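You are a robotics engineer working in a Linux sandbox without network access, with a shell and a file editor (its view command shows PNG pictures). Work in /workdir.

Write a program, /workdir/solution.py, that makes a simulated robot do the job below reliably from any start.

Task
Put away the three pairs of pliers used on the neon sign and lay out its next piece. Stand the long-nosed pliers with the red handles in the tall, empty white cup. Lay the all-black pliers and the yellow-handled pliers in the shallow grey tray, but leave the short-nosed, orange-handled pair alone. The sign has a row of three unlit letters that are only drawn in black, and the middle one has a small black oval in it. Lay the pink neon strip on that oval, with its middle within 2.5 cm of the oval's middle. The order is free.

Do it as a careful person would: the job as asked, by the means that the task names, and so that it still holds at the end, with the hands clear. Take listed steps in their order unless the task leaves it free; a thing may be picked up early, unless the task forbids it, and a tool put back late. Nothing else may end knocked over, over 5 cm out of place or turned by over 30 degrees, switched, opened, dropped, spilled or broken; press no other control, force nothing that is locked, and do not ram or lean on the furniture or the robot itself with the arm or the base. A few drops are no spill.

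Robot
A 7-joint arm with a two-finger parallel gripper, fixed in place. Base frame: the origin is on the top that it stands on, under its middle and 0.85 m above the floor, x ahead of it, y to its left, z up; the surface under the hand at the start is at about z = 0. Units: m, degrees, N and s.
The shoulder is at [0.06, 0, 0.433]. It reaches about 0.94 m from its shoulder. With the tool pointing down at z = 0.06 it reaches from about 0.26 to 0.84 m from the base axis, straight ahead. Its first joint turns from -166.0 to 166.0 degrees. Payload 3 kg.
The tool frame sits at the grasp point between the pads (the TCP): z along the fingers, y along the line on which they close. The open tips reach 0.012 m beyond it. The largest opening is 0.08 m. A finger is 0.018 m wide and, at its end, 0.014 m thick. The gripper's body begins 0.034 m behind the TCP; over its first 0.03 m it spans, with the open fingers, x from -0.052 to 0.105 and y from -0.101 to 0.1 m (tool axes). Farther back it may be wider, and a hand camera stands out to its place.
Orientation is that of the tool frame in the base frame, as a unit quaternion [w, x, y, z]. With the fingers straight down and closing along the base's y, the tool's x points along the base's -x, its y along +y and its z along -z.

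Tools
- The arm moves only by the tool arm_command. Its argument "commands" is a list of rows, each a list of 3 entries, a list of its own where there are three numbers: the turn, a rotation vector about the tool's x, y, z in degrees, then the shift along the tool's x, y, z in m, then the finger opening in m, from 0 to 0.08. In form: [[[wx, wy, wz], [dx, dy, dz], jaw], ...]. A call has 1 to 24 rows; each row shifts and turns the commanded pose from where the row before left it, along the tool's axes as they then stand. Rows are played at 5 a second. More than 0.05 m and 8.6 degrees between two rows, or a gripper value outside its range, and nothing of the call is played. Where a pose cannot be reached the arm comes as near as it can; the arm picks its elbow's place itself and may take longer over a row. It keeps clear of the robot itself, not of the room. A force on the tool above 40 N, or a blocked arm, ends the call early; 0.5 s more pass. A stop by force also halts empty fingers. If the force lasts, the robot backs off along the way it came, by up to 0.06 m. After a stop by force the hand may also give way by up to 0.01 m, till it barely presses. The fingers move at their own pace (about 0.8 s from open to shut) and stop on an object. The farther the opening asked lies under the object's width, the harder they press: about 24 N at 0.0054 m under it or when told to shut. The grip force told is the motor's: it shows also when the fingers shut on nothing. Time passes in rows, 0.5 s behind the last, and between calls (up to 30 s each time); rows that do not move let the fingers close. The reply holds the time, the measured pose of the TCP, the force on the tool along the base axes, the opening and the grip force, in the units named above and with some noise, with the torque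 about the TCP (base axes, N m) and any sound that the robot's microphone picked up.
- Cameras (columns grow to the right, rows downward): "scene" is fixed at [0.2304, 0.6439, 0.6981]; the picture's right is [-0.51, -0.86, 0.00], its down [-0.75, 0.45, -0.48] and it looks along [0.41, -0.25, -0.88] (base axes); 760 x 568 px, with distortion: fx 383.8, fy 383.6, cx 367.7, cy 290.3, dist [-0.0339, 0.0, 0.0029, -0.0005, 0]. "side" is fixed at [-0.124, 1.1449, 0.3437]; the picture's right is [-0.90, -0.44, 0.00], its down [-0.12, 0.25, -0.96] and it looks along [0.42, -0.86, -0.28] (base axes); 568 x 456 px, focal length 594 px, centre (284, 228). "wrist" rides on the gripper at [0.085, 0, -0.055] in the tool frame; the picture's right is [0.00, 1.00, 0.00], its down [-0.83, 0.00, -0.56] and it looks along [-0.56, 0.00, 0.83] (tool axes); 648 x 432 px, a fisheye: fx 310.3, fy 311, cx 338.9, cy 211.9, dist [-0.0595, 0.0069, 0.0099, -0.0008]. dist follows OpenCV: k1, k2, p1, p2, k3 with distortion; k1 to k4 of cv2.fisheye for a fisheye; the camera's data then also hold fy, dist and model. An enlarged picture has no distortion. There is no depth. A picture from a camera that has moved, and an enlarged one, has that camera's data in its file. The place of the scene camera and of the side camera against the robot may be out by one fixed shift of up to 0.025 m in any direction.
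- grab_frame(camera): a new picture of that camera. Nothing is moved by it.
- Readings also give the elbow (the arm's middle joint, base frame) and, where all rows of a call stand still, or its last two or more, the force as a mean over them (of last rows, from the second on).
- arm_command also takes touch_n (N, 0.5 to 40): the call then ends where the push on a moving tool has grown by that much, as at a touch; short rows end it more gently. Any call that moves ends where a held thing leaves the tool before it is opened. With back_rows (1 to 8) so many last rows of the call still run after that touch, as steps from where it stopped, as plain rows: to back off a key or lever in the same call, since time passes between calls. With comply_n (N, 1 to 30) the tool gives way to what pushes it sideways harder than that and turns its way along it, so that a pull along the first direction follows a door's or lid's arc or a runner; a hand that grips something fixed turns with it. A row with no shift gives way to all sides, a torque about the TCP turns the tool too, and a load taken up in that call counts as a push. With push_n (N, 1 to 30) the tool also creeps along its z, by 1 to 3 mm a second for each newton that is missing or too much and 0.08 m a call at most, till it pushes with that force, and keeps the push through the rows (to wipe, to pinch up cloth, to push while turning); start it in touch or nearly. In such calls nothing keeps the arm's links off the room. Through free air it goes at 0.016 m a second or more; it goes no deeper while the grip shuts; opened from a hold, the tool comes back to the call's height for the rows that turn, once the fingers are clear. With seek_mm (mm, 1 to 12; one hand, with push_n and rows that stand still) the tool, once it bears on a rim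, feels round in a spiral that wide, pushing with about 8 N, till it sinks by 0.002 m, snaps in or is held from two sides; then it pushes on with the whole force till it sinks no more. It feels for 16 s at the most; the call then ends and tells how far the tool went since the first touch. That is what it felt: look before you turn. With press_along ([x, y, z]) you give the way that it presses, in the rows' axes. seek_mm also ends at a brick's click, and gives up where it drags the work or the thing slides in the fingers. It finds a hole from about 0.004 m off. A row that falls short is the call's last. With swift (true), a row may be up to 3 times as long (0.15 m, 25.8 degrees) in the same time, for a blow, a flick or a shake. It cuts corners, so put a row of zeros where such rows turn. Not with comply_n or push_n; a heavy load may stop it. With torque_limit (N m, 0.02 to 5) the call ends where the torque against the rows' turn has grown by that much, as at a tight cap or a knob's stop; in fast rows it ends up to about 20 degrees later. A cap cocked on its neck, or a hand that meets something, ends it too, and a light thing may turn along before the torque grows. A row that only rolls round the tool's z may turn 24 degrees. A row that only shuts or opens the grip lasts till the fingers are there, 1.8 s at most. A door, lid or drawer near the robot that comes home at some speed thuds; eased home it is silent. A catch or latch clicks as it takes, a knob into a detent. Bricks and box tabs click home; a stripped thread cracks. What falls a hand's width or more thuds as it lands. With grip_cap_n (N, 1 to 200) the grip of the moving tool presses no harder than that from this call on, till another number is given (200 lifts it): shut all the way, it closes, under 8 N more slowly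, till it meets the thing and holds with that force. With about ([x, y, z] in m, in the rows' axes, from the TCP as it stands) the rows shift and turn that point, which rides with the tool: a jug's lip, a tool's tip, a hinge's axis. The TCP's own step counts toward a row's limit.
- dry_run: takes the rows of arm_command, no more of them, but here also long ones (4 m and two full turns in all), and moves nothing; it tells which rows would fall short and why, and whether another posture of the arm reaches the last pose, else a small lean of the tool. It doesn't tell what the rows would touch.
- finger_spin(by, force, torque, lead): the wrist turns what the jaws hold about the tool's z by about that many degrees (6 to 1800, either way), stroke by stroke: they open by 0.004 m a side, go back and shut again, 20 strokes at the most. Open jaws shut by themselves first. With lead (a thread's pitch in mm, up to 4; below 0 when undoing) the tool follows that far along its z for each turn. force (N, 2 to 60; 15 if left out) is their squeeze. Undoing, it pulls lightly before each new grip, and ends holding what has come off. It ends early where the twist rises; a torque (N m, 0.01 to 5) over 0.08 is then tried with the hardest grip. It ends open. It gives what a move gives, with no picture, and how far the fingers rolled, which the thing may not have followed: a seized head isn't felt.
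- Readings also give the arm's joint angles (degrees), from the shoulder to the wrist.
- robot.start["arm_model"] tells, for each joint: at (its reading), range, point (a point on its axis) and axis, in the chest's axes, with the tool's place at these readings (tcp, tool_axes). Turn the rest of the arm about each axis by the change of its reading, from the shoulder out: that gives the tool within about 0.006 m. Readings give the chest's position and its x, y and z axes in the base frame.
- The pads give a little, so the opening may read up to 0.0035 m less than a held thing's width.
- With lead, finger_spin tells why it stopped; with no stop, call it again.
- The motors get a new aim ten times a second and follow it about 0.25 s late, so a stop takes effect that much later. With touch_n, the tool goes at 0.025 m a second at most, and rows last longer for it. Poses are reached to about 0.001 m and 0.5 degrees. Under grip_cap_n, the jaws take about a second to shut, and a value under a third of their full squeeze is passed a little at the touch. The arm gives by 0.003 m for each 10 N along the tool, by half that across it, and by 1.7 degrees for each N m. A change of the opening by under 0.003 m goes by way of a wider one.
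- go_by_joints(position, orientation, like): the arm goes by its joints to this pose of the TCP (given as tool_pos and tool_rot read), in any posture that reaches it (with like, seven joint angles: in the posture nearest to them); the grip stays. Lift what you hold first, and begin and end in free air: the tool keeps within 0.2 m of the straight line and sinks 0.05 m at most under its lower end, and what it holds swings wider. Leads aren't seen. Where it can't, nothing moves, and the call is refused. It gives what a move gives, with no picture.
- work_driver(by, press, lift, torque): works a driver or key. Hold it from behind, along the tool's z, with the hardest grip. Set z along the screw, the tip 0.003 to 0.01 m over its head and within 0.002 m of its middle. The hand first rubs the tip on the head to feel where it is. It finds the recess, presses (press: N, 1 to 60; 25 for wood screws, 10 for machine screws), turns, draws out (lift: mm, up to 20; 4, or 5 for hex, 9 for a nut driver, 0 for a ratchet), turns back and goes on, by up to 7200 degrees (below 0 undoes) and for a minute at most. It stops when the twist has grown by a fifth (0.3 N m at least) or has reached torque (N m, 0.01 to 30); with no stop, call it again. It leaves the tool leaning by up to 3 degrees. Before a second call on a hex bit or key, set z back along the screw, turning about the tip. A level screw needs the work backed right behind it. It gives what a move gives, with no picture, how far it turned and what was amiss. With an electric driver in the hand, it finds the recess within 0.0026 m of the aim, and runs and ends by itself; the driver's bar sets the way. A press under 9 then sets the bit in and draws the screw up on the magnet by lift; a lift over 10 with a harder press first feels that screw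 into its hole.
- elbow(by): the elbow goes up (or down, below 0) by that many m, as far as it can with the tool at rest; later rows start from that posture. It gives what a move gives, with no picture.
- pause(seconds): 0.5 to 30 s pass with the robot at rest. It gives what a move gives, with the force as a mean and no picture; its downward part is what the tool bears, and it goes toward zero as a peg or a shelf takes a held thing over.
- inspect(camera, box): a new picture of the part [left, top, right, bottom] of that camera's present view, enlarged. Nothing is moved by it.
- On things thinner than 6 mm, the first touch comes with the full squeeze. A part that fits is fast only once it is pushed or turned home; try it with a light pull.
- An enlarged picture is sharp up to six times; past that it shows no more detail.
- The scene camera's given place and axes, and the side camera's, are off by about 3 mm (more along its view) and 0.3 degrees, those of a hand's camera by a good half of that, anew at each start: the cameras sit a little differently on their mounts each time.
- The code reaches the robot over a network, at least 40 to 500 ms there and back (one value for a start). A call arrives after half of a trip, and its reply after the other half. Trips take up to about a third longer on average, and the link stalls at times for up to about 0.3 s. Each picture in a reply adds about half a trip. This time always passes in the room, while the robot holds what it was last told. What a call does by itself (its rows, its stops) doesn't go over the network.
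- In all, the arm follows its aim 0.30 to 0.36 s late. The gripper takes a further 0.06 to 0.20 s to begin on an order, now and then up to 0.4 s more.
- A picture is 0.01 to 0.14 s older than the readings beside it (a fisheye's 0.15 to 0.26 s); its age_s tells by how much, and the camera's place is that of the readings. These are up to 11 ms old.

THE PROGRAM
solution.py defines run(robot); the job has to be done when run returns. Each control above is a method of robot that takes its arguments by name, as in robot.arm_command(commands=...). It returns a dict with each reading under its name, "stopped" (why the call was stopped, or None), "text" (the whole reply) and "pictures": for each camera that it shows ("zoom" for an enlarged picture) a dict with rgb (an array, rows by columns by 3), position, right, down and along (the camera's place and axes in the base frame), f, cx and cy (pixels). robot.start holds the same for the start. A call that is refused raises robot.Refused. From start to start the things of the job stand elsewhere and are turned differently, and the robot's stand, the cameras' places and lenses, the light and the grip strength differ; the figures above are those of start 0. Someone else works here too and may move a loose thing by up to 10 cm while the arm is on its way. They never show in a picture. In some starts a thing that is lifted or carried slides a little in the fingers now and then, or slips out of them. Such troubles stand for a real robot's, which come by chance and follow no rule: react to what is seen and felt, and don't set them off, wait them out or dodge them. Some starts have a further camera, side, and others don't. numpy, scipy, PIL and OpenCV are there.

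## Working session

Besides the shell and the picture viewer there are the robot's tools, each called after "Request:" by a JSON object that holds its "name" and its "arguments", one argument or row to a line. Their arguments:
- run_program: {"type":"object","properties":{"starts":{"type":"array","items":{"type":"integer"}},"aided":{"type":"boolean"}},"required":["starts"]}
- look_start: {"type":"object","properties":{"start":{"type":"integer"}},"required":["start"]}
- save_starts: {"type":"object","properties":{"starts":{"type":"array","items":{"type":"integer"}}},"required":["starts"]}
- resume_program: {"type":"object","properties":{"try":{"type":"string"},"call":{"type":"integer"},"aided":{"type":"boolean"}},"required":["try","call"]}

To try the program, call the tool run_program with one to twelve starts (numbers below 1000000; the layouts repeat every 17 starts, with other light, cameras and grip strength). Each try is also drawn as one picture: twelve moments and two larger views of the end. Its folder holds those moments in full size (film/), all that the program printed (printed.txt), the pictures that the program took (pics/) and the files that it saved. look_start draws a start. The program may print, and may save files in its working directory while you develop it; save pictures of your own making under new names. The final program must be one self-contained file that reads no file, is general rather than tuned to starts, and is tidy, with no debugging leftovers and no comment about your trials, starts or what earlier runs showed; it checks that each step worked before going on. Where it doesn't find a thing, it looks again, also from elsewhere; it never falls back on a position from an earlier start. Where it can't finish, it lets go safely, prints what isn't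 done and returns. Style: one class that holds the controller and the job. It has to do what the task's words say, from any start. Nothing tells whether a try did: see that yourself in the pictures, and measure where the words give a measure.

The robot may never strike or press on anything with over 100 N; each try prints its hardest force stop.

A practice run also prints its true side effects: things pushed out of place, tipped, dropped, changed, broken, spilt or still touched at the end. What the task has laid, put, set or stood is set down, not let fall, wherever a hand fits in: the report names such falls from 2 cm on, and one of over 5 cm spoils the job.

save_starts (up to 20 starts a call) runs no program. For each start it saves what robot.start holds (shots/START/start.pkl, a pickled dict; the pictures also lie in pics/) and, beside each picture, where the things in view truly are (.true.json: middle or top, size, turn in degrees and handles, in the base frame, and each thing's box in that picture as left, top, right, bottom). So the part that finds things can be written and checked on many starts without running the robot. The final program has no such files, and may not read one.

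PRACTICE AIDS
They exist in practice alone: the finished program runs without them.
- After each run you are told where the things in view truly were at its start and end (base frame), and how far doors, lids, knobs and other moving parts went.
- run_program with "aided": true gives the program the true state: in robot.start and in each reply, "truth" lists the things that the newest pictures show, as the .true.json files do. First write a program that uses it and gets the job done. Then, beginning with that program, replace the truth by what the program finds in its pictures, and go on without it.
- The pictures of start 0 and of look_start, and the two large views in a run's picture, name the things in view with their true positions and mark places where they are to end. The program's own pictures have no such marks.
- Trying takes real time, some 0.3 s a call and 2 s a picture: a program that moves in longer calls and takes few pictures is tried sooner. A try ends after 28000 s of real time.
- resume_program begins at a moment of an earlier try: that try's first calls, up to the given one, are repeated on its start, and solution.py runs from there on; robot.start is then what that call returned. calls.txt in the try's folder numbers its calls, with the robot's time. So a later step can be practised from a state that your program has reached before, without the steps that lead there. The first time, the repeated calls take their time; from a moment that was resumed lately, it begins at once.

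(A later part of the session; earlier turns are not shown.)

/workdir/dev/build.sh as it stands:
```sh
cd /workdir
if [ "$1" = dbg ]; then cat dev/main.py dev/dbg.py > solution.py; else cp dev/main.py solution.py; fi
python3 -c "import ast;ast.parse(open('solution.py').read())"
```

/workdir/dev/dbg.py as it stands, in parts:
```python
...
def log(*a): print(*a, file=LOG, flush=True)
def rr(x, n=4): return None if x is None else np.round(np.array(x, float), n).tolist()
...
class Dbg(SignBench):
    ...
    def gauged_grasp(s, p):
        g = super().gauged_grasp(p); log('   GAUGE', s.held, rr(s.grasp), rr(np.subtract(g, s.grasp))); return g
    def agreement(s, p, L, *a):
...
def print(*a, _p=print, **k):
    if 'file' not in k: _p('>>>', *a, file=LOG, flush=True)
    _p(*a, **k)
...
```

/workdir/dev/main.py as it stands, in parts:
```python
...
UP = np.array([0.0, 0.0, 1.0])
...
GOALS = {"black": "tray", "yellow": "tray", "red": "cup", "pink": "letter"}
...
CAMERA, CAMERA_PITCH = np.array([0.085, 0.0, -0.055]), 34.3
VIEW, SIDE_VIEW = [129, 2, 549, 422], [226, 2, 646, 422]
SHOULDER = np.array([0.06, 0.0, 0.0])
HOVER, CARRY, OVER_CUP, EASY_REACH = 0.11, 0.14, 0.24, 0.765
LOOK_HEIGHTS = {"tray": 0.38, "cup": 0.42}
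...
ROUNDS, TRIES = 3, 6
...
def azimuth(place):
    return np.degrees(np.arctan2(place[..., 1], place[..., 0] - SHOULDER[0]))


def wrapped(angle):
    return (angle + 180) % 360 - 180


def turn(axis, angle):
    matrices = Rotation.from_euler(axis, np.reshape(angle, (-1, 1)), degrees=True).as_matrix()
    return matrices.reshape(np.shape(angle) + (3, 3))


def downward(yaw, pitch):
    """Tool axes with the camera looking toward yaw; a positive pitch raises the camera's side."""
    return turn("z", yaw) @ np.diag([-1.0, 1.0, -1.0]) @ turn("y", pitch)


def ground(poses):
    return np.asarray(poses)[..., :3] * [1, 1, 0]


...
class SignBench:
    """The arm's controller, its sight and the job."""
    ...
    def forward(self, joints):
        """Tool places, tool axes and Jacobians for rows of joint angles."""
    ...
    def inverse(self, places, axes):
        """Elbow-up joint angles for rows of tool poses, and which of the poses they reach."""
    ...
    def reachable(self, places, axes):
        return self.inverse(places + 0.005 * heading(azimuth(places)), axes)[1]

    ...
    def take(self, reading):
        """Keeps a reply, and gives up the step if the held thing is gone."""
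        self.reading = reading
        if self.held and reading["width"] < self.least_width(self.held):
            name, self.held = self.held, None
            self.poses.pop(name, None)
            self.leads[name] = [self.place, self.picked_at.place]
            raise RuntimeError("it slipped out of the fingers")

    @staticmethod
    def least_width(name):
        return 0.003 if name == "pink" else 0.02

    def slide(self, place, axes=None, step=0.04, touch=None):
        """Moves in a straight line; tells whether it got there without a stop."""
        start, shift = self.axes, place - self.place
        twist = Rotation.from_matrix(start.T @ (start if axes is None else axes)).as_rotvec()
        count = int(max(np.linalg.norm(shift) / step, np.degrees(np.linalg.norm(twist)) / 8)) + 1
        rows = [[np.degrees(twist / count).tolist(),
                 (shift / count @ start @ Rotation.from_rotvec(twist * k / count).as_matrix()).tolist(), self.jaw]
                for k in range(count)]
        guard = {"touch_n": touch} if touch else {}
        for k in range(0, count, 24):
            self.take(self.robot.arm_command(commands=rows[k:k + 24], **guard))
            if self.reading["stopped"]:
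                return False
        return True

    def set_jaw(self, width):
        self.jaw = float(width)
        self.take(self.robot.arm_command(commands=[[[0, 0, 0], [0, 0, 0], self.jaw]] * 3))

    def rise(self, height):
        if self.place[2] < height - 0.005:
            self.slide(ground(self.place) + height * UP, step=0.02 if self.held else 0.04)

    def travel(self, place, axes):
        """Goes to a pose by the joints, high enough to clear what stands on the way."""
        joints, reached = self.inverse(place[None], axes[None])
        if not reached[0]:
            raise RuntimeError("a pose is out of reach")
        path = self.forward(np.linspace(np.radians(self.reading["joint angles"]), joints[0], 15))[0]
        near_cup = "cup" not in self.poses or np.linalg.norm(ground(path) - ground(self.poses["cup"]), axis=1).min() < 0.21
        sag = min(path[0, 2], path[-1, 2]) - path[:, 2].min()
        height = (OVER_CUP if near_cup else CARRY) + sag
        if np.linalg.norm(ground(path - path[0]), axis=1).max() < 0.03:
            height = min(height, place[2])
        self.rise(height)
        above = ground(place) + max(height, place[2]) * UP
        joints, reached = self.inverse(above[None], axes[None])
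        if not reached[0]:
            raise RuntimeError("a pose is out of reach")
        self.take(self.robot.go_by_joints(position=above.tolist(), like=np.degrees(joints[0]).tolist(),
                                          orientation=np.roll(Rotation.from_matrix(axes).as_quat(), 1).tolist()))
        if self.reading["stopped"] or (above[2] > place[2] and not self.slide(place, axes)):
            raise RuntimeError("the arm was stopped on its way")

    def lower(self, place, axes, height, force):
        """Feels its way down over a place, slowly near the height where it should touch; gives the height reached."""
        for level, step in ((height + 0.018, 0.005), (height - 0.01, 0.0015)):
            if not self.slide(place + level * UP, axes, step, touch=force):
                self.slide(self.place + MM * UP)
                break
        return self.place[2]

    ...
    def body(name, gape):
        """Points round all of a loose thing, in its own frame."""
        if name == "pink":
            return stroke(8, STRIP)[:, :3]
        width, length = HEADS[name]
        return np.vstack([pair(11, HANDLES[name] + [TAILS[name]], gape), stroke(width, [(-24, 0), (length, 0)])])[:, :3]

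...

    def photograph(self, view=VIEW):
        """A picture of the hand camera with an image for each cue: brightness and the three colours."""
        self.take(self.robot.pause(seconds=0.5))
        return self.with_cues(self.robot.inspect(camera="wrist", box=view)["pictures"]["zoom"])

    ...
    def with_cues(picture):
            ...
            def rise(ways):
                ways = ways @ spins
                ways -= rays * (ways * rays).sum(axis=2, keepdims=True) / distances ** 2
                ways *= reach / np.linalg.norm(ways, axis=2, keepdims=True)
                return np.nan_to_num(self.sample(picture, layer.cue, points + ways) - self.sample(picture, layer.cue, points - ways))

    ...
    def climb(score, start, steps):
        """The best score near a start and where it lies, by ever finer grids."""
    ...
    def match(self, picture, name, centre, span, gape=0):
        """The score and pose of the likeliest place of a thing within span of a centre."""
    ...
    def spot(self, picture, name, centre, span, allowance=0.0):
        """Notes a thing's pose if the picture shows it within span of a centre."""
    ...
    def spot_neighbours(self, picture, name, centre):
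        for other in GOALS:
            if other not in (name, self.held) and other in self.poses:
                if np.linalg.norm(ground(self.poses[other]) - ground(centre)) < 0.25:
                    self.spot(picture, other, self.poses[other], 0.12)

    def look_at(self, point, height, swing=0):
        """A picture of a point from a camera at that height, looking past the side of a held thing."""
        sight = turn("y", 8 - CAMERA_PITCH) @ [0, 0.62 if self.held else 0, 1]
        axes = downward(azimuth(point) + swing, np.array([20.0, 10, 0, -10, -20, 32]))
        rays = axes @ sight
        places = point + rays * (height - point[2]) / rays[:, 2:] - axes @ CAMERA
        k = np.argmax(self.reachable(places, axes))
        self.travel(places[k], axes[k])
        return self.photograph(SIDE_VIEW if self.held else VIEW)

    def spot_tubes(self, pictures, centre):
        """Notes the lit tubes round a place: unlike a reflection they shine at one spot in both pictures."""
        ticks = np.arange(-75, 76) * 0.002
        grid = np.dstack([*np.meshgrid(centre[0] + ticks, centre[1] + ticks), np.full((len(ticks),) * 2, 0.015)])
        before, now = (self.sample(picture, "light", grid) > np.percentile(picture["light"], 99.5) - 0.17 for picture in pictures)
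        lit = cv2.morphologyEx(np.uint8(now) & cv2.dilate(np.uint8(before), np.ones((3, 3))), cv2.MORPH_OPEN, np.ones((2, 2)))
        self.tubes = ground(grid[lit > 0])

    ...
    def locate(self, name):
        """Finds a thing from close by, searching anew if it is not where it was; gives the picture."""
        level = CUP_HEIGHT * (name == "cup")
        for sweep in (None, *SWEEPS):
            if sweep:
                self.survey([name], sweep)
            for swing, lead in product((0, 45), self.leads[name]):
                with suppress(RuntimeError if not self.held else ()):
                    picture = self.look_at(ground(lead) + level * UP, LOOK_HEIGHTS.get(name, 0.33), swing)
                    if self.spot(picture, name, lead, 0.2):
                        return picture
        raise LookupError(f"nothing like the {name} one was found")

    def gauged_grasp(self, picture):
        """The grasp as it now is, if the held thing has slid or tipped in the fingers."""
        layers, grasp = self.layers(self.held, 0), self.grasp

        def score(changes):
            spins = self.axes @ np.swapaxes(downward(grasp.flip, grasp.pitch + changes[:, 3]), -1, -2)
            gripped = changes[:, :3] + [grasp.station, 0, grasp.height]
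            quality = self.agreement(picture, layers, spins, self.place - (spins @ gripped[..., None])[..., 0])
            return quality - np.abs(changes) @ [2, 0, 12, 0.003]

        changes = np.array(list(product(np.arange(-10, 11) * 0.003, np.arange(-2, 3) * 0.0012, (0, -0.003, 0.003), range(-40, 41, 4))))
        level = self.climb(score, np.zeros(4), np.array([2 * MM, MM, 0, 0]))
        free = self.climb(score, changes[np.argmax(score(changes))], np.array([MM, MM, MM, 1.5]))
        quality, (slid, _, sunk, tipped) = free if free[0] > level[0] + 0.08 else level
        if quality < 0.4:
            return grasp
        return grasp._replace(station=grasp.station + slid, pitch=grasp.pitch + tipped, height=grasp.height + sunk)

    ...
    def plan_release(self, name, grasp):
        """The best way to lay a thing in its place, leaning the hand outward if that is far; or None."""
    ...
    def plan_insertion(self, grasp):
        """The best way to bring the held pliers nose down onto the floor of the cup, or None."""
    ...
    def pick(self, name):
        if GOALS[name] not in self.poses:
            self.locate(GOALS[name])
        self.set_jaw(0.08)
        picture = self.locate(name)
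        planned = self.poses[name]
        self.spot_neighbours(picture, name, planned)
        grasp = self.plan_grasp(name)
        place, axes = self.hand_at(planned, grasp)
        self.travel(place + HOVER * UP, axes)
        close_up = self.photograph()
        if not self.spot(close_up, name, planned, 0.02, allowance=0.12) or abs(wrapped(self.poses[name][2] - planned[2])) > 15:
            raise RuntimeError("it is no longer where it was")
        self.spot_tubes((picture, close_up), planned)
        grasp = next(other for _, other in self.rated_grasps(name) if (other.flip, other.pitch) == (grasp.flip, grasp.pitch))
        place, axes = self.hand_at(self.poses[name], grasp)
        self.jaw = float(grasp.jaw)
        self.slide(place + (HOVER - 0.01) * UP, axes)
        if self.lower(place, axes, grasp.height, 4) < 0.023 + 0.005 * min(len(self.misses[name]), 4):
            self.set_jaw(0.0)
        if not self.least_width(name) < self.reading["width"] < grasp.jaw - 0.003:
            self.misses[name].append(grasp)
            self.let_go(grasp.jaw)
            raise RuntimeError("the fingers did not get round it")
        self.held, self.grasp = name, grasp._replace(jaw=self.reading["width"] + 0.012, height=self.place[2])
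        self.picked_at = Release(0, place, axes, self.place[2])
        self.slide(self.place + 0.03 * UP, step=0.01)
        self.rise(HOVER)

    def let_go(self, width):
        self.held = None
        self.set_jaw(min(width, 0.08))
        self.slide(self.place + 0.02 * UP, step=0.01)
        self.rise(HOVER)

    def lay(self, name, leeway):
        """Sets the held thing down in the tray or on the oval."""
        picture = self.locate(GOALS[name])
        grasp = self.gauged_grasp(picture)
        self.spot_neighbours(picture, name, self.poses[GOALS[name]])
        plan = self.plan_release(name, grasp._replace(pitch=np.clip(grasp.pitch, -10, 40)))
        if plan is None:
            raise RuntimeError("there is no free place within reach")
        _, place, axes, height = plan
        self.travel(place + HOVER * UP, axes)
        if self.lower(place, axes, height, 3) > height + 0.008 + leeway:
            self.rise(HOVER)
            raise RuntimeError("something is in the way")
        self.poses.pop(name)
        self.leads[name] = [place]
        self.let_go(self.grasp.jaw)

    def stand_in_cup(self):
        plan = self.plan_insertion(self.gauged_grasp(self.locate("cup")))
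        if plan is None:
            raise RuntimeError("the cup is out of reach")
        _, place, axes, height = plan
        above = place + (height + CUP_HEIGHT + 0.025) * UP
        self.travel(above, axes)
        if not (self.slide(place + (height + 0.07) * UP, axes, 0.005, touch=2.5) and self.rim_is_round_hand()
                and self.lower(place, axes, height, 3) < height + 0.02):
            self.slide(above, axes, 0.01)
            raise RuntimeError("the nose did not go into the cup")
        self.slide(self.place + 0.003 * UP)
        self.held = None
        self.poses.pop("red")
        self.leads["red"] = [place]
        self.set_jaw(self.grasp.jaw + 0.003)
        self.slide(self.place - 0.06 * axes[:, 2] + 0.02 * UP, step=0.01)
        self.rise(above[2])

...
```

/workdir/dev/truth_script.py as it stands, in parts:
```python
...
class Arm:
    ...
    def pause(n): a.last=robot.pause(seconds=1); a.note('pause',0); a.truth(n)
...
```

View /workdir/start0/pics/000_scene.png

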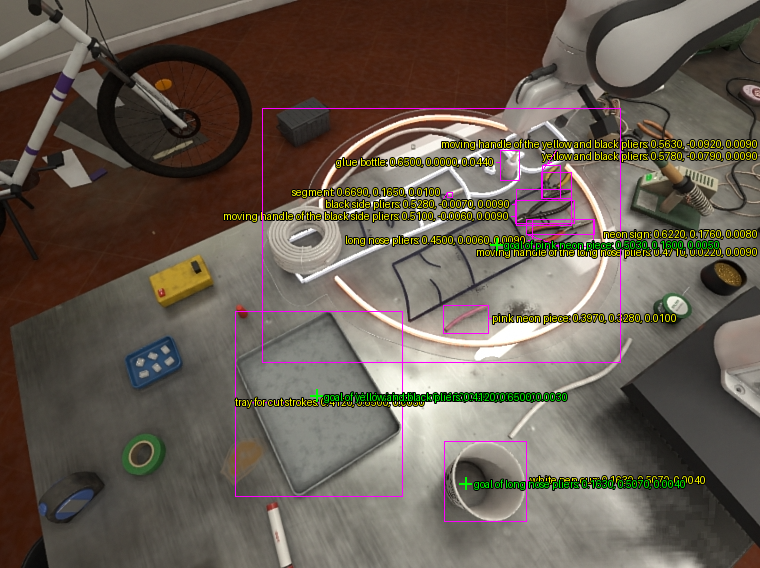

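```bash
cd /workdir && cat dev/lg.sh dev/sum.sh; ls runs/009_start5; ls runs/009_start5/pics | wc -l; head -c 9000 runs/009_start5/log.txt
```

```text
# usage: lg.sh dir from to
sed -n "${2:-1},${3:-9999}p" /workdir/runs/$1/log.txt | sed -E 's/the force on the tool changed by as much as was asked.*/TOUCH/; s/, /,/g; s/ +/ /g' | cut -c1-130
# usage: sum.sh dir : compact story of a run
sh /workdir/dev/lg.sh $1 | grep -E '^>>>|GAUGE|GRASP|RIM|DONE|stopped|left the|cpu|Error' | sed -E 's/ w [0-9.]+ stopped in row [0-9]+://; s/ F\[.*//' | cut -c1-110
calls.txt
film
film.png
log.txt
pics
printed.txt
solution.py
104
#1 go_ t=2.9 [0.4574, -0.3974, 0.5394] w 0.08  [-43.4, 14.8, -1.8, 80.5, 0.2, 104.8, -0.4]
      TRUE red [0.322, -0.314, 0.009, -149.0, 0.0] rel 0.5537
      TRUE cup [0.348, 0.387, 0.004, 135.0, 0.0] rel 0.956
      TRUE black [0.368, -0.379, 0.009, 42.0, 0.0] rel 0.5382
      TRUE tray [0.751, 0.168, 0.003, 45.0, 0.0] rel 0.8328
      TRUE yellow [0.353, -0.465, 0.009, 68.0, 0.0] rel 0.5448
      TRUE pink [0.512, -0.049, 0.01, 45.0, 0.0] rel 0.6361
#3 PIC
   match black 0 0.95 [0.4096, -0.3318, 42.9666, 0.0]
   match yellow 0 0.85 [0.3597, -0.434, 64.9632, 0.0]
   match red 0 0.94 [0.3071, -0.3323, 213.037, 0.0]
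   match pink 0 0.89 [0.5144, -0.046, 44.8686, 0.0]
   match letter 0 0.92 [0.4709, -0.2299, 44.7896, 0.0]
#4 go_ t=11.8 [0.6226, 0.0002, 0.5392] w 0.08  [-0.4, 15.0, 0.6, 80.3, -0.4, 104.9, 0.2]
#6 PIC
   match black 0 0.88 [0.4088, -0.333, 43.578, 0.0]
   match red 0 0.87 [0.3108, -0.3322, 212.7662, 0.0]
   match pink 0 0.83 [0.5137, -0.05, 44.5298, 0.0]
   match letter 0 0.92 [0.4714, -0.232, 44.8343, 0.0]
   match tray 0 0.66 [0.7518, 0.1674, 134.975, 0.0]
   match cup 0 0.41 [0.7544, 0.3949, 0.0, 0.0]
#7 go_ t=20.1 [0.4576, 0.398, 0.5389] w 0.08  [43.3, 14.9, 1.9, 80.5, -0.3, 104.7, 0.3]
#9 PIC
   match pink 0 0.83 [0.5189, -0.0491, 45.6024, 0.0]
   match tray 0 0.58 [0.7548, 0.1648, 135.2986, 0.0]
   match cup 0 0.61 [0.3491, 0.3859, 0.0, 0.0]
#10 go_ t=28.2 [0.0598, 0.5627, 0.539] w 0.08  [89.5, 15.0, 0.7, 80.3, -0.4, 104.8, 0.2]
#12 PIC
   match cup 0 0.79 [0.3456, 0.389, 0.0, 0.0]
#13 arm t=35.3 [0.0602, 0.5627, 0.539] w 0.08  
#14 go_ t=39.9 [0.427, -0.3488, 0.2486] w 0.08  [-41.1, 18.5, -2.5, 120.0, 1.0, 61.5, -0.9]
#16 PIC
   match black 0 0.87 [0.4085, -0.3324, 43.2731, 0.0]
   match yellow 0 0.84 [0.3616, -0.4342, 64.1712, 0.0]
   match red 0 0.92 [0.3076, -0.3323, 212.9447, 0.0]
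   GRASP black [-0.05, 0.0, 0.0, 0.0533, 0.017]
#17 go_ t=46.1 [0.3719, -0.3667, 0.1395] w 0.08  [-50.6, 23.6, 0.8, 139.5, -0.7, 16.8, -92.4]
#18 arm t=47.0 [0.371, -0.3661, 0.1105] w 0.08  
#20 PIC
   match black 0 0.74 [0.4088, -0.3357, 42.5006, 0.0]
   tubes 336
#21 arm t=50.1 [0.3724, -0.3701, 0.0991] w 0.053  
#22 arm t=53.4 [0.372, -0.3701, 0.036] w 0.053  
#23 arm t=57.3 [0.3724, -0.3692, 0.0163] w 0.053 stopped in row 17: TOUCH F[-0.9, 0.4, 1.5] 
#24 arm t=58.2 [0.3725, -0.3692, 0.0174] w 0.053  
#25 arm t=59.9 [0.3722, -0.3689, 0.0177] w 0.0383  
      TRUE black [0.37, -0.381, 0.009, 41.0, 1.0] rel 0.0151
#26 arm t=61.4 [0.3713, -0.3689, 0.0475] w 0.0383  
      TRUE black [0.369, -0.381, 0.039, 41.0, 0.0] rel 0.015
#27 arm t=62.9 [0.3725, -0.3689, 0.1092] w 0.0383  
      TRUE black [0.37, -0.381, 0.101, 41.0, 0.0] rel 0.0148
#28 arm t=64.0 [0.3725, -0.3684, 0.1399] w 0.0383  
      TRUE black [0.37, -0.38, 0.132, 41.0, 0.0] rel 0.0143
#29 go_ t=67.3 [0.7738, -0.0795, 0.3109] w 0.0001 the held thing left the tool F[0.7, -0.4, -0.6] [-5.3, 44.2, -0.3, 68.5, -3.3, 76.8, -18.1]
      TRUE black [0.714, -0.157, 0.039, 10.0, 23.0] rel 0.289
>>> black pliers into the tray: it slipped out of the fingers
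#30 arm t=69.4 [0.7738, -0.0796, 0.3109] w 0.0797  
#31 go_ t=70.8 [0.7519, -0.0769, 0.2612] w 0.0797  [-6.2, 42.7, -0.3, 78.6, 0.2, 68.8, 0.0]
#33 PIC
   match black 0 0.48 [0.7536, -0.1414, 8.92, 0.0]
   match black 7 0.69 [0.7859, -0.1556, 2.2999, 7.0]
   match black 15 0.51 [0.6292, -0.1833, 201.9004, 15.0]
   match black 25 0.49 [0.6415, -0.1841, 209.3392, 25.0]
   match black 36 0.47 [0.616, 0.0115, 135.7013, 36.0]
#34 go_ t=76.1 [0.3876, -0.3888, 0.2494] w 0.0797  [-50.2, 18.7, 0.4, 119.6, -0.2, 61.7, 0.0]
#36 PIC
   match black 0 0.46 [0.5506, -0.275, 220.6, 0.0]
   match black 7 0.45 [0.4172, -0.4076, 217.4776, 7.0]
   match black 15 0.40 [0.3607, -0.4423, 240.3022, 15.0]
   match black 25 0.45 [0.4547, -0.3634, 203.932, 25.0]
   match black 36 0.47 [0.5232, -0.2968, 69.3165, 36.0]
#37 go_ t=82.2 [0.7931, -0.0638, 0.2493] w 0.0797  [-1.8, 60.0, 0.5, 49.7, -13.2, 86.1, -37.3]
#39 PIC
   match black 0 0.48 [0.7772, -0.1442, 5.7745, 0.0]
   match black 7 0.70 [0.7776, -0.15, 3.7234, 7.0]
   match black 15 0.49 [0.7646, -0.1561, 357.1016, 15.0]
   match black 25 0.53 [0.6266, -0.0068, 22.1362, 25.0]
   match black 36 0.54 [0.6181, 0.011, 135.6649, 36.0]
#40 go_ t=88.3 [0.3968, -0.3717, 0.2491] w 0.0797  [-43.9, 15.6, -0.3, 125.1, -14.9, 55.7, -29.1]
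#42 PIC
   match black 0 0.45 [0.4418, -0.1751, 229.5219, 0.0]
   match black 7 0.49 [0.2782, -0.3467, 210.8857, 7.0]
   match black 15 0.42 [0.4497, -0.1898, 209.3626, 15.0]
   match black 25 0.44 [0.4553, -0.3645, 203.8359, 25.0]
   match black 36 0.47 [0.5232, -0.2981, 69.5211, 36.0]
#43 go_ t=93.5 [0.4579, -0.3972, 0.5399] w 0.0797  [-41.3, 14.9, -4.3, 80.4, 0.8, 104.8, -0.5]
#45 PIC
   match black 0 0.65 [0.3813, -0.4074, 59.95, 0.0]
#46 go_ t=97.6 [0.6223, 0.0006, 0.5392] w 0.0797  [-0.5, 15.0, 0.7, 80.3, -0.4, 104.9, 0.2]
#48 PIC
   match black 0 0.59 [0.6855, -0.1388, 50.2523, 0.0]
#49 go_ t=102.6 [0.4585, 0.397, 0.539] w 0.0797  [43.2, 15.0, 2.0, 80.2, -0.3, 105.0, 0.3]
#51 PIC
#52 go_ t=106.8 [0.0604, 0.5621, 0.5391] w 0.0797  [89.1, 14.8, 1.1, 80.5, -0.5, 104.7, 0.4]
#54 PIC
#55 go_ t=114.5 [0.3972, -0.4262, 0.2489] w 0.0797  [-51.3, 23.8, -0.4, 111.6, 0.2, 64.6, 0.0]
#57 PIC
   match black 0 0.43 [0.2772, -0.3456, 213.9509, 0.0]
   match black 7 0.51 [0.2791, -0.3451, 210.7336, 7.0]
   match black 15 0.39 [0.3759, -0.2634, 211.4867, 15.0]
   match black 25 0.41 [0.4554, -0.3644, 204.3852, 25.0]
   match black 36 0.50 [0.2521, -0.3746, 245.894, 36.0]
#58 go_ t=119.8 [0.7107, -0.143, 0.2491] w 0.0797  [-12.7, 45.0, 0.4, 75.7, -0.4, 79.3, 0.2]
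#60 PIC
   match black 0 0.42 [0.5568, -0.2715, 219.8917, 0.0]
   match black 7 0.51 [0.5037, -0.1153, 232.1429, 7.0]
   match black 15 0.50 [0.5695, -0.0025, 26.957, 15.0]
   match black 25 0.59 [0.6242, -0.0102, 20.1457, 25.0]
   match black 36 0.53 [0.7356, 0.0221, 336.6965, 36.0]
#61 go_ t=124.9 [0.4061, -0.4102, 0.2497] w 0.0797  [-45.1, 20.6, -1.3, 117.4, -14.1, 58.5, -30.2]
#63 PIC
   match black 0 0.46 [0.2995, -0.342, 210.2665, 0.0]
   match black 7 0.50 [0.2782, -0.3463, 210.7101, 7.0]
   match black 15 0.38 [0.4505, -0.3442, 279.5629, 15.0]
   match black 25 0.43 [0.249, -0.3684, 248.5705, 25.0]
   match black 36 0.53 [0.2518, -0.3755, 245.4539, 36.0]
#64 go_ t=130.8 [0.7057, -0.1259, 0.2497] w 0.0797  [-7.6, 39.5, -0.1, 85.8, -13.4, 70.4, -33.8]
#66 PIC
   match black 0 0.48 [0.7959, -0.1373, 9.9012, 0.0]
   match black 7 0.53 [0.5028, -0.1172, 231.84, 7.0]
   match black 15 0.61 [0.5688, -0.0059, 25.3041, 15.0]
   match black 25 0.61 [0.6238, -0.0099, 21.0857, 25.0]
   match black 36 0.52 [0.7362, 0.0232, 337.3572, 36.0]
#67 go_ t=138.7 [-0.0928, 0.5731, 0.5509] w 0.0797  [100.6, 13.3, 5.1, 81.8, -1.1, 95.0, 0.7]
#69 PIC
#70 go_ t=142.7 [0.3119, 0.5371, 0.5516] w 0.0797  [64.4, 13.1, 0.5, 81.9, 0.0, 94.8, 0.1]
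#72 PIC
#73 go_ t=147.5 [0.4345, 0.1744, 0.5392] w 0.0797  [24.3, -13.2, 0.6, 114.7, 0.1, 98.4, 0.0]
#75 PIC
   match black 0 0.60 [0.5674, -0.2601, 222.0562, 0.0]
#76 go_ t=151.6 [0.6169, -0.2029, 0.5512] w 0.0797  [-19.1, 13.1, -1.2, 82.0, 0.4, 94.8, -0.1]
#78 PIC
   match black 0 0.63 [0.2766, -0.3423, 212.7468, 0.0]
#79 go_ t=156.9 [0.1883, -0.4757, 0.5389] w 0.0797  [-65.2, 1.1, -9.8, 98.7, 0.0, 100.3, 0.1]
#81 PIC
   match black 0 0.68 [0.0011, -0.6875, 145.4987, 0.0]
#82 go_ t=161.4 [-0.0009, -0.7118, 0.2487] w 0.0797  [-93.9, 58.8, -2.0, 51.2, 1.7, 90.0, -0.9]
#84 PIC
   match black 0 0.51 [0.045, -0.7524, 273.9276, 0.0]
   match black 7 0.51 [0.0118, -0.492, 174.0765, 7.0]
   match black 15 0.50 [0.0486, -0.7346, 284.1205, 15.0]
   match black 25 0.50 [-0.1241, -0.5335, 70.417, 25.0]
   match black 36 0.51 [0.0256, -0.506, 134.3578, 36.0]
#85 go_ t=167.9 [0.2902, -0.3629, 0.2492] w 0.0797  [-61.1, 7.8, 3.5, 136.0, -0.5, 56.2, 0.6]
#87 PIC
   match black 0 0.54 [0.1252, -0.4196, 356.1813, 0.0]
   match black 7 0.45 [0.3645, -0.4215, 58.8769, 7.0]
   match black 15 0.46 [0.3423, -0.502, 220.8329, 15.0]
   match black 25 0.50 [0.133, -0.4247, 4.7133, 25.0]
   match black 36 0.43 [0.1243, -0.4219, 10.8242, 36.0]
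#88 go_ t=172.8 [0.5902, -0.2704, 0.2495] w 0.0797  [-26.8, 31.7, -0.3, 98.4, 0.1, 69.9, 0.1]
#90 PIC
   match black 0 0.48 [0.4551, -0.1628, 229.2001, 0.0]
   match black 7 0.52 [0.5015, -0.117, 232.0297, 7.0]
   match black 15 0.45 [0.4571, -0.3375, 281.5814, 15.0]
   match black 25 0.45 [0.5375, -0.082, 26.4756, 25.0]
   match black 36 0.45 [0.5301, -0.0935, 18.7304, 36.0]
#91 go_ t=178.5 [0.0166, -0.7066, 0.2493] w 0.0797  [-88.9, 50.7, -2.0, 66.4, -11.5, 78.6, -36.7]
#93 PIC
   match black 0 0.50 [0.0524, -0.7165, 280.3747, 0.0]
   match black 7 0.50 [0.0379, -0.7698, 272.872, 7.0]
   match black 15 0.51 [0.0486, -0.7374, 283.9235, 15.0]
   match black 25 0.53 [0.05, -0.7277, 290.5356, 25.0]
   match black 36 0.51 [0.049, -0.7326, 294.8589, 36.0]
#94 go_ t=184.7 [0.3012, -0.3477, 0.2495] w 0.0797  [-54.5, 5.0, 3.2, 140.5, -16.4, 51.5, -26.5]
#96 PIC
   match black 0 0.52 [0.3855, -0.3987, 5
```

```bash
cd /workdir && grep -h GRASP runs/009_*/log.txt runs/008_*/log.txt | sort | uniq -c; ls runs/009_start11/pics | tail -4;  ls runs/009_start5/pics | tail -4; tail -n 22 runs/009_start11/log.txt | cut -c1-170; cat dev/mont.py; cat dev/evalvis.py
```

```text
      1    GRASP black [-0.05, 0.0, 0.0, 0.0493, 0.017]
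      1    GRASP black [-0.05, 0.0, 0.0, 0.0513, 0.017]
      1    GRASP black [-0.05, 0.0, 0.0, 0.0533, 0.017]
      2    GRASP black [-0.05, 0.0, 20.0, 0.0533, 0.017]
      2    GRASP black [-0.058, 0.0, 0.0, 0.0563, 0.017]
      2    GRASP pink [0.0, 0.0, 0.0, 0.024, 0.017]
      1    GRASP red [-0.082, 0.0, 0.0, 0.0535, 0.017]
      2    GRASP red [-0.082, 0.0, 0.0, 0.0575, 0.017]
      1    GRASP red [-0.082, 180.0, 25.0, 0.0515, 0.017]
      1    GRASP red [-0.082, 180.0, 25.0, 0.0535, 0.017]
      1    GRASP red [-0.082, 180.0, 25.0, 0.0555, 0.017]
      1    GRASP red [-0.082, 180.0, 25.0, 0.0615, 0.017]
      2    GRASP red [-0.087, 0.0, 0.0, 0.0535, 0.017]
      1    GRASP red [-0.087, 0.0, 0.0, 0.0575, 0.017]
      1    GRASP red [-0.087, 180.0, 25.0, 0.0515, 0.017]
      1    GRASP red [-0.087, 180.0, 25.0, 0.0535, 0.017]
      6    GRASP red [-0.087, 180.0, 25.0, 0.0575, 0.017]
      1    GRASP red [-0.092, 0.0, 0.0, 0.0535, 0.017]
      1    GRASP red [-0.092, 0.0, 0.0, 0.0575, 0.017]
      1    GRASP red [-0.092, 0.0, 0.0, 0.0615, 0.017]
      1    GRASP red [-0.092, 180.0, 25.0, 0.0515, 0.017]
      1    GRASP red [-0.092, 180.0, 25.0, 0.0555, 0.017]
      3    GRASP red [-0.092, 180.0, 25.0, 0.0575, 0.017]
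      1    GRASP yellow [-0.028, 0.0, 20.0, 0.0595, 0.017]
      1    GRASP yellow [-0.028, 180.0, 0.0, 0.0575, 0.017]
      1    GRASP yellow [-0.035, 0.0, 0.0, 0.0553, 0.017]
      4    GRASP yellow [-0.035, 0.0, 0.0, 0.0613, 0.017]
      1    GRASP yellow [-0.035, 0.0, 20.0, 0.0613, 0.017]
      1    GRASP yellow [-0.035, 180.0, 0.0, 0.0553, 0.017]
      1    GRASP yellow [-0.043, 0.0, 0.0, 0.0562, 0.017]
      1    GRASP yellow [-0.043, 0.0, 0.0, 0.0622, 0.017]
      1    GRASP yellow [-0.043, 180.0, 0.0, 0.0562, 0.017]
      1    GRASP yellow [-0.043, 180.0, 20.0, 0.0622, 0.017]
      1    GRASP yellow [-0.052, 0.0, 0.0, 0.0628, 0.017]
      1    GRASP yellow [-0.052, 0.0, 0.0, 0.0668, 0.017]
      1    GRASP yellow [-0.062, 0.0, 0.0, 0.0588, 0.017]
      1    GRASP yellow [-0.062, 0.0, 0.0, 0.0668, 0.017]
226_zoom.json
226_zoom.png
230_zoom.json
230_zoom.png
228_zoom.json
228_zoom.png
232_zoom.json
232_zoom.png
    return self.agreement(picture, [layer], np.eye(3), ground(self.poses["cup"]) + shifts).max() > 0.35
           ~~~~~~~~~~~~~~^^^^^^^^^^^^^^^^^^^^^^^^^^^^^^^^^^^^^^^^^^^^^^^^^^^^^^^^^^^^^^^^^
  File "solution.py", line 789, in agreement
    r = super().agreement(p, L, *a)
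  File "solution.py", line 366, in agreement
    across = rise(layer.normals)
  File "solution.py", line 362, in rise
    ways -= rays * (ways * rays).sum(axis=2, keepdims=True) / distances ** 2
ValueError: non-broadcastable output operand with shape (72,3) doesn't match the broadcast shape (1875,72,3)

>>> CRASH n rim_is_round_hand
    return self.agreement(picture, [layer], np.eye(3), ground(self.poses["cup"]) + shifts).max() > 0.35
           ~~~~~~~~~~~~~~^^^^^^^^^^^^^^^^^^^^^^^^^^^^^^^^^^^^^^^^^^^^^^^^^^^^^^^^^^^^^^^^^
  File "solution.py", line 789, in agreement
    r = super().agreement(p, L, *a)
  File "solution.py", line 366, in agreement
    across = rise(layer.normals)
  File "solution.py", line 362, in rise
    ways -= rays * (ways * rays).sum(axis=2, keepdims=True) / distances ** 2
ValueError: non-broadcastable output operand with shape (72,3) doesn't match the broadcast shape (1875,72,3)

cpu 55.912096023
import sys
from PIL import Image
out=sys.argv[1]; cols=int(sys.argv[2]); sc=float(sys.argv[3])
ims=[Image.open(f).convert('RGB') for f in sys.argv[4:]]
ims=[i.resize((int(i.width*sc),int(i.height*sc)),Image.LANCZOS) for i in ims]
w=max(i.width for i in ims);h=max(i.height for i in ims)
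M=Image.new('RGB',(w*cols,h*((len(ims)+cols-1)//cols)))
for j,i in enumerate(ims): M.paste(i,((j%cols)*w,(j//cols)*h))
M.save(out)
import sys,glob,time,json,pickle
from geo import load
from main import *
class Fake: start=pickle.load(open('/workdir/shots/0/start.pkl','rb'))
B=SignBench(Fake)
REF={'black':(0.524,0.055,88.2),'yellow':(0.56,-0.051,110.8),'red':(0.453,-0.016,-101.6),'pink':(0.397,0.328,90),'letter':(0.4955,0.170,90),'tray':(0.412,0.65,0)}
def truth(s):
    meta=json.load(open(f'../runs/007_start{s}/meta.json'));T={t['name']:t for t in meta[0][1]}
    t=T['black side pliers'];c=np.array(t['centre'][:2]);rot=t['yaw']-87
    out={k:np.r_[laid(np.array([[v[0]-0.528,v[1]+0.007,0]]),np.r_[c,rot])[0,:2],v[2]+rot,0] for k,v in REF.items()}
    out['cup']=np.r_[T['white pen cup']['top'][:2],0,0]; return out
def allm(p,name,c,span,gape=0):
    L=B.layers(name,gape)
    sc=lambda P:B.agreement(p,L,turn('z',P[:,2]),ground(P))
    f=[B.climb(sc,np.r_[r,gape],np.array([.0015,.0015,float(name!='cup'),0])) for r in B.candidates(p,name,L,c,span)]
    return sorted(f,key=lambda x:-x[0])
def hue(p,name,pose):
    l=B.layers(name,0)[0]; P=laid(l.points+0.003*l.normals,pose)[None]
    return np.nanmedian(B.sample(p,'hue',P))
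if __name__=='__main__':
  names=sys.argv[2].split(',')
  for s in map(int,sys.argv[1].split(',')):
    f=sorted(glob.glob(f'../runs/007_start{s}/pics/*zoom.png'));T=truth(s)
    P=[B.with_cues(load(x)) for x in f]
    for name in names:
        line=[];t0=time.time()
        for i in [0,1,2,3]+{'cup':[4],'tray':[5],'pink':[6],'letter':[7]}.get(name,[7,8]):
            p=P[i]
            if i<4: c=np.array([0.06,0])+0.62*heading(-45+45*i)[:2];span=0.45
            else: c=T[name][:2];span=0.13
            r=allm(p,name,c,span)
            good=[x for x in r if np.linalg.norm(x[1][:2]-T[name][:2])<0.012 and (name in('cup','tray') or abs(wrapped(x[1][2]-T[name][2]))<15)]
            bad=[x for x in r if np.linalg.norm(x[1][:2]-T[name][:2])>0.025 or (name not in ('cup','tray') and abs(wrapped(x[1][2]-T[name][2]))>30)]
            g=f'{good[0][0]*100:.0f}' if good else '--'
            if good and name in HUES: g+=f'h{hue(p,name,good[0][1]):.0f}'
            e=''
            if bad and name in HUES and bad[0][0]>.55: e=f'h{hue(p,name,bad[0][1]):.0f}'
            if i>=4 and good: d=good[0][1]-T[name]; e+=f'({d[0]*1e3:.0f},{d[1]*1e3:.0f},{(d[2]+90)%180-90:.1f})'
            line.append(f'{g}/{bad[0][0]*100 if bad else 0:.0f}{e}')
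        print(s,name.ljust(6),' '.join(line),f'{time.time()-t0:.0f}s',flush=True)
```

```bash
cd /workdir && grep -E "GRASP red" runs/009_start11/log.txt | tail -1;  grep -E "GRASP red" runs/009_start5/log.txt | tail -1; python3 dev/mont.py dev/a.png 4 0.5 runs/009_start11/pics/226_zoom.png runs/009_start11/pics/230_zoom.png runs/009_start5/pics/228_zoom.png runs/009_start5/pics/232_zoom.png; cat runs/009_start5/pics/232_zoom.json; python3 -c "
from PIL import Image; print(Image.open('runs/009_start5/pics/232_zoom.png').size)"; grep -B14 -m1 Traceback runs/009_start5/log.txt | cut -c1-150
```

```text
   GRASP red [-0.082, 180.0, 25.0, 0.0515, 0.017]
   GRASP red [-0.087, 180.0, 25.0, 0.0575, 0.017]
{"position": [0.4224, 0.3084, 0.1834], "right": [-0.7263, -0.6874, -0.0007], "down": [0.0286, -0.0312, 0.9991], "along": [-0.6868, 0.7256, 0.0423], "f": 294.2, "cx": 323.6, "cy": 323.6, "age_s": 0.18}(648, 648)
#190 arm t=324.9 [0.3839, -0.2845, 0.1093] w 0.0404  
      TRUE red [0.324, -0.319, 0.098, -146.0, 0.0] rel 0.07
#191 arm t=327.0 [0.3829, -0.2843, 0.2397] w 0.0404  
      TRUE red [0.323, -0.318, 0.229, -146.0, 0.0] rel 0.0696
#192 go_ t=330.9 [0.5038, 0.3111, 0.3395] w 0.0402  [35.7, 15.6, 1.3, 109.4, -6.3, 74.4, -13.8]
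      TRUE red [0.459, 0.26, 0.323, -127.0, 5.0] rel 0.0699
#194 PIC
   match cup 0 0.66 [0.3491, 0.3869, 0.0, 0.0]
   GAUGE red [-0.087, 180.0, 25.0, 0.0524, 0.0198] [-0.0033, 0.0, 0.0, 0.0, 0.0]
#195 go_ t=336.7 [0.3599, 0.3754, 0.325] w 0.0402  [33.2, 6.5, 0.3, 134.5, 62.0, 71.0, -139.0]
      TRUE red [0.354, 0.373, 0.255, -54.0, 83.0] rel 0.0703
#196 arm t=341.4 [0.3587, 0.3749, 0.2261] w 0.0402  
      TRUE red [0.353, 0.372, 0.156, -54.0, 83.0] rel 0.0704
#198 PIC
Traceback (most recent call last):
```

View /workdir/dev/a.png

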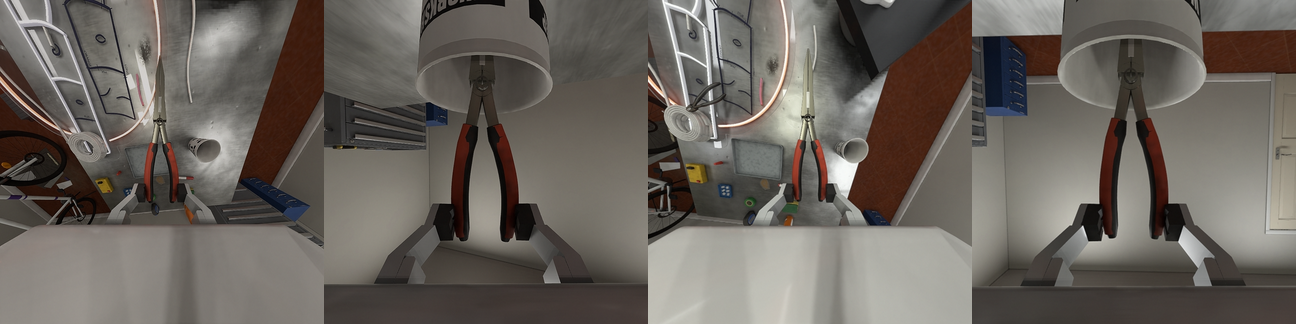

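```bash
cd /workdir && cp dev/main.py dev/main_009.py && python3 - <<'EOF'
import re
s=open('dev/main.py').read()
def rep(a,b,cnt=1):
    global s
    assert s.count(a)>=1,a
    s=s.replace(a,b)
def cut(start,end,new):
    global s
    i=s.index(start); j=s.index(end,i)
    s=s[:i]+new+s[j:]

rep('VIEW, SIDE_VIEW = [129, 2, 549, 422], [226, 2, 646, 422]','VIEW = [129, 2, 549, 422]')
rep('HOVER, CARRY, OVER_CUP, EASY_REACH = 0.11, 0.14, 0.24, 0.765',
    'HOVER, EASY_REACH, BASE_ROOM = 0.11, 0.765, 0.38\nCLEARANCE = ([0.21, 0.3], [0.195, 0.093])  # free height needed, by distance from the cup')

cut('    def slide(self','    def set_jaw','''    def follow(self, path, step=0.04, touch=None):
        """Moves in straight lines through poses; tells whether it got to the end without a stop."""
        rows = []
        for (start, before), (end, after) in zip([(self.place, self.axes)] + path, path):
            twist = Rotation.from_matrix(before.T @ after).as_rotvec()
            count = int(max(np.linalg.norm(end - start) / step, np.degrees(np.linalg.norm(twist)) / 8)) + 1
            for k in range(count):
                shift = (end - start) / count @ before @ Rotation.from_rotvec(twist * k / count).as_matrix()
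                rows.append([np.degrees(twist / count).tolist(), shift.tolist(), self.jaw])
        guard = {"touch_n": touch} if touch else {}
        for k in range(0, len(rows), 24):
            self.take(self.robot.arm_command(commands=rows[k:k + 24], **guard))
            if self.reading["stopped"]:
                return False
        return True

    def slide(self, place, axes=None, step=0.04, touch=None):
        return self.follow([(place, self.axes if axes is None else axes)], step, touch)

''')

cut('    def travel(self','    def lower(','''    def clearance(self, places):
        """The height above which nothing stands near these places."""
        cup = ground(self.poses["cup"]) if "cup" in self.poses else ground(places)
        return np.interp(np.linalg.norm(ground(places) - cup, axis=1), *CLEARANCE)

    def posture(self, place, axes):
        joints, reached = self.inverse(place[None], axes[None])
        if not reached[0]:
            raise RuntimeError("a pose is out of reach")
        return joints[0]

    def sweep_to(self, place, axes, count):
        """The tool's places and axes while all joints turn evenly to a pose."""
        return self.forward(np.linspace(np.radians(self.reading["joint angles"]), self.posture(place, axes), count))[:2]

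    def swing(self, place, axes):
        """Takes the empty hand to a pose by the joints, high enough to clear what stands on the way."""
        path, _ = self.sweep_to(place, axes, 15)
        sag = min(path[0, 2], path[-1, 2]) - path[:, 2].min()
        height = self.clearance(path).max() + 0.045 + sag
        if np.linalg.norm(ground(path - path[0]), axis=1).max() < 0.03:
            height = min(height, place[2])
        self.rise(height)
        above = ground(place) + max(height, place[2]) * UP
        self.take(self.robot.go_by_joints(position=above.tolist(), like=np.degrees(self.posture(above, axes)).tolist(),
                                          orientation=np.roll(Rotation.from_matrix(axes).as_quat(), 1).tolist()))
        return not self.reading["stopped"] and (above[2] == place[2] or self.slide(place, axes))

    def carry(self, place, axes):
        """Takes the held thing to a pose by the shortest way, no higher than it must go."""
        roll = abs(np.degrees(self.posture(place, axes)[6]) - self.reading["joint angles"][6])
        count = int(max(np.linalg.norm(ground(place - self.place)) / 0.036, roll / 7)) + 2
        turns = self.sweep_to(place, axes, count)[1]
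        places = np.linspace(ground(self.place), ground(place), count)
        radii = np.linalg.norm(places, axis=1, keepdims=True)
        places *= np.maximum(1, min(BASE_ROOM, *radii[[0, -1], 0]) / radii)
        grasp = self.grasp
        load = (self.body(self.held, 0) - [grasp.station, 0, grasp.height]) @ downward(grasp.flip, grasp.pitch)
        heights = self.clearance(places) - (load @ turns[:, 2].T).min(axis=0)
        places[:, 2] = np.maximum(heights, min(self.place[2], place[2]))
        return self.follow([*zip(places, turns), (place, axes)])

    def travel(self, place, axes):
        arrived = self.carry(place, axes) if self.held else self.swing(place, axes)
        if not arrived or np.linalg.norm(self.place - place) > 0.01:
            raise RuntimeError("the arm was stopped on its way")

''')

cut('    def photograph(','    @staticmethod\n    def with_cues','''    def photograph(self):
        """A picture of the hand camera with an image for each cue: brightness and the three colours."""
        self.take(self.robot.pause(seconds=0.5))
        return self.with_cues(self.robot.inspect(camera="wrist", box=VIEW)["pictures"]["zoom"])

''')
rep('''                ways -= rays * (ways * rays).sum(axis=2, keepdims=True) / distances ** 2''',
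    '''                ways = ways - rays * (ways * rays).sum(axis=2, keepdims=True) / distances ** 2''')

cut('    def look_at(','    def spot_tubes','''    def look_at(self, point, height, side=0):
        """A picture of a point from a camera at that height, past the side of a held thing; None if out of reach."""
        yaws, pitches = np.array(list(product((0, -30, 30), (20, 10, 0, -10, -20, 32)))).T
        axes = downward(azimuth(point) + side + yaws, pitches)
        rays = axes @ turn("y", 8 - CAMERA_PITCH) @ [0, 0.55 if self.held else 0, 1]
        places = point + rays * (height - point[2]) / rays[:, 2:] - axes @ CAMERA
        for k in np.flatnonzero(self.reachable(places, axes)):
            self.travel(places[k], axes[k])
            return self.photograph()
        return None

''')
rep('''            for swing, lead in product((0, 45), self.leads[name]):
                with suppress(RuntimeError if not self.held else ()):
                    picture = self.look_at(ground(lead) + level * UP, LOOK_HEIGHTS.get(name, 0.33), swing)
                    if self.spot(picture, name, lead, 0.2):
                        return picture
''','''            for side, lead in product((0, 45), self.leads[name]):
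                picture = self.look_at(ground(lead) + level * UP, LOOK_HEIGHTS.get(name, 0.33), side)
                if picture and self.spot(picture, name, lead, 0.2):
                    return picture
''')
rep('''    def gauged_grasp(self, picture):
        """The grasp as it now is, if the held thing has slid or tipped in the fingers."""''',
'''    def is_unmoved(self, picture, name):
        """Whether a thing that the picture shows only in part fits best where it was last seen."""
        known = self.poses[name]
        _, pose = self.match(picture, name, known, 0.12)
        return pose is not None and np.linalg.norm(ground(pose - known)) < 0.008 and abs(wrapped(2 * (pose[2] - known[2]))) < 6

    def gauged_grasp(self, picture):
        """The grasp as it now is, if the held thing has slid or tipped in the fingers."""''')

rep('''        if GOALS[name] not in self.poses:
            self.locate(GOALS[name])
        self.set_jaw(0.08)
''','''        self.set_jaw(0.08)
        if GOALS[name] not in self.poses:
            self.locate(GOALS[name])
''')

cut('    def lay(self','    def stand_in_cup','''    def bring_over_goal(self, name):
        """Carries the held thing over its place, again if the place or the hold has changed meanwhile."""
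        for _ in range(TRIES):
            before = self.grasp
            plan = self.plan_release(name, before._replace(pitch=np.clip(before.pitch, -10, 40)))
            if plan is None:
                raise RuntimeError("there is no free place within reach")
            self.travel(plan.place + HOVER * UP, plan.axes)
            picture = self.photograph()
            self.grasp = self.gauged_grasp(picture)
            if not self.is_unmoved(picture, GOALS[name]):
                known = self.poses[GOALS[name]]
                self.spot_neighbours(self.locate(GOALS[name]), name, known)
                if np.linalg.norm(ground(self.poses[GOALS[name]] - known)) > 0.005:
                    continue
                self.travel(plan.place + HOVER * UP, plan.axes)
            if abs(self.grasp.station - before.station) < 0.005 and abs(self.grasp.pitch - before.pitch) < 6:
                return plan
        raise RuntimeError("its place keeps changing")

    def lay(self, name, leeway):
        """Sets the held thing down in the tray or on the oval."""
        _, place, axes, height = self.bring_over_goal(name)
        if self.lower(place, axes, height, 3) > height + 0.008 + leeway:
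            self.rise(HOVER)
            self.spot_neighbours(self.locate(GOALS[name]), name, place)
            raise RuntimeError("something is in the way")
        self.poses.pop(name)
        self.leads[name] = [place]
        self.let_go(self.grasp.jaw)

''')
rep('''        plan = self.plan_insertion(self.gauged_grasp(self.locate("cup")))
''','''        self.grasp = self.gauged_grasp(self.locate("cup"))
        plan = self.plan_insertion(self.grasp)
''')
open('dev/main.py','w').write(s)

d=open('dev/dbg.py').read()
d=d.replace("g = super().gauged_grasp(p); log('   GAUGE', s.held, rr(s.grasp), rr(np.subtract(g, s.grasp))); return g",
"s.q = []; g = super().gauged_grasp(p); log('   GAUGE', s.held, rr(s.q, 2), rr(s.grasp), rr(np.subtract(g, s.grasp))); return g\n    def climb(s, *a):\n        r = SignBench.climb(*a); s.q = getattr(s, 'q', [])[-1:] + [r[0]]; return r\n    def is_unmoved(s, p, name):\n        r = super().is_unmoved(p, name); log('   UNMOVED', name, r); return r")
open('dev/dbg.py','w').write(d)
EOF
sed -i 's/GAUGE|GRASP/GAUGE|UNMOVED|GRASP/' dev/sum.sh; sh dev/build.sh dbg
```

```text
(no output)
```

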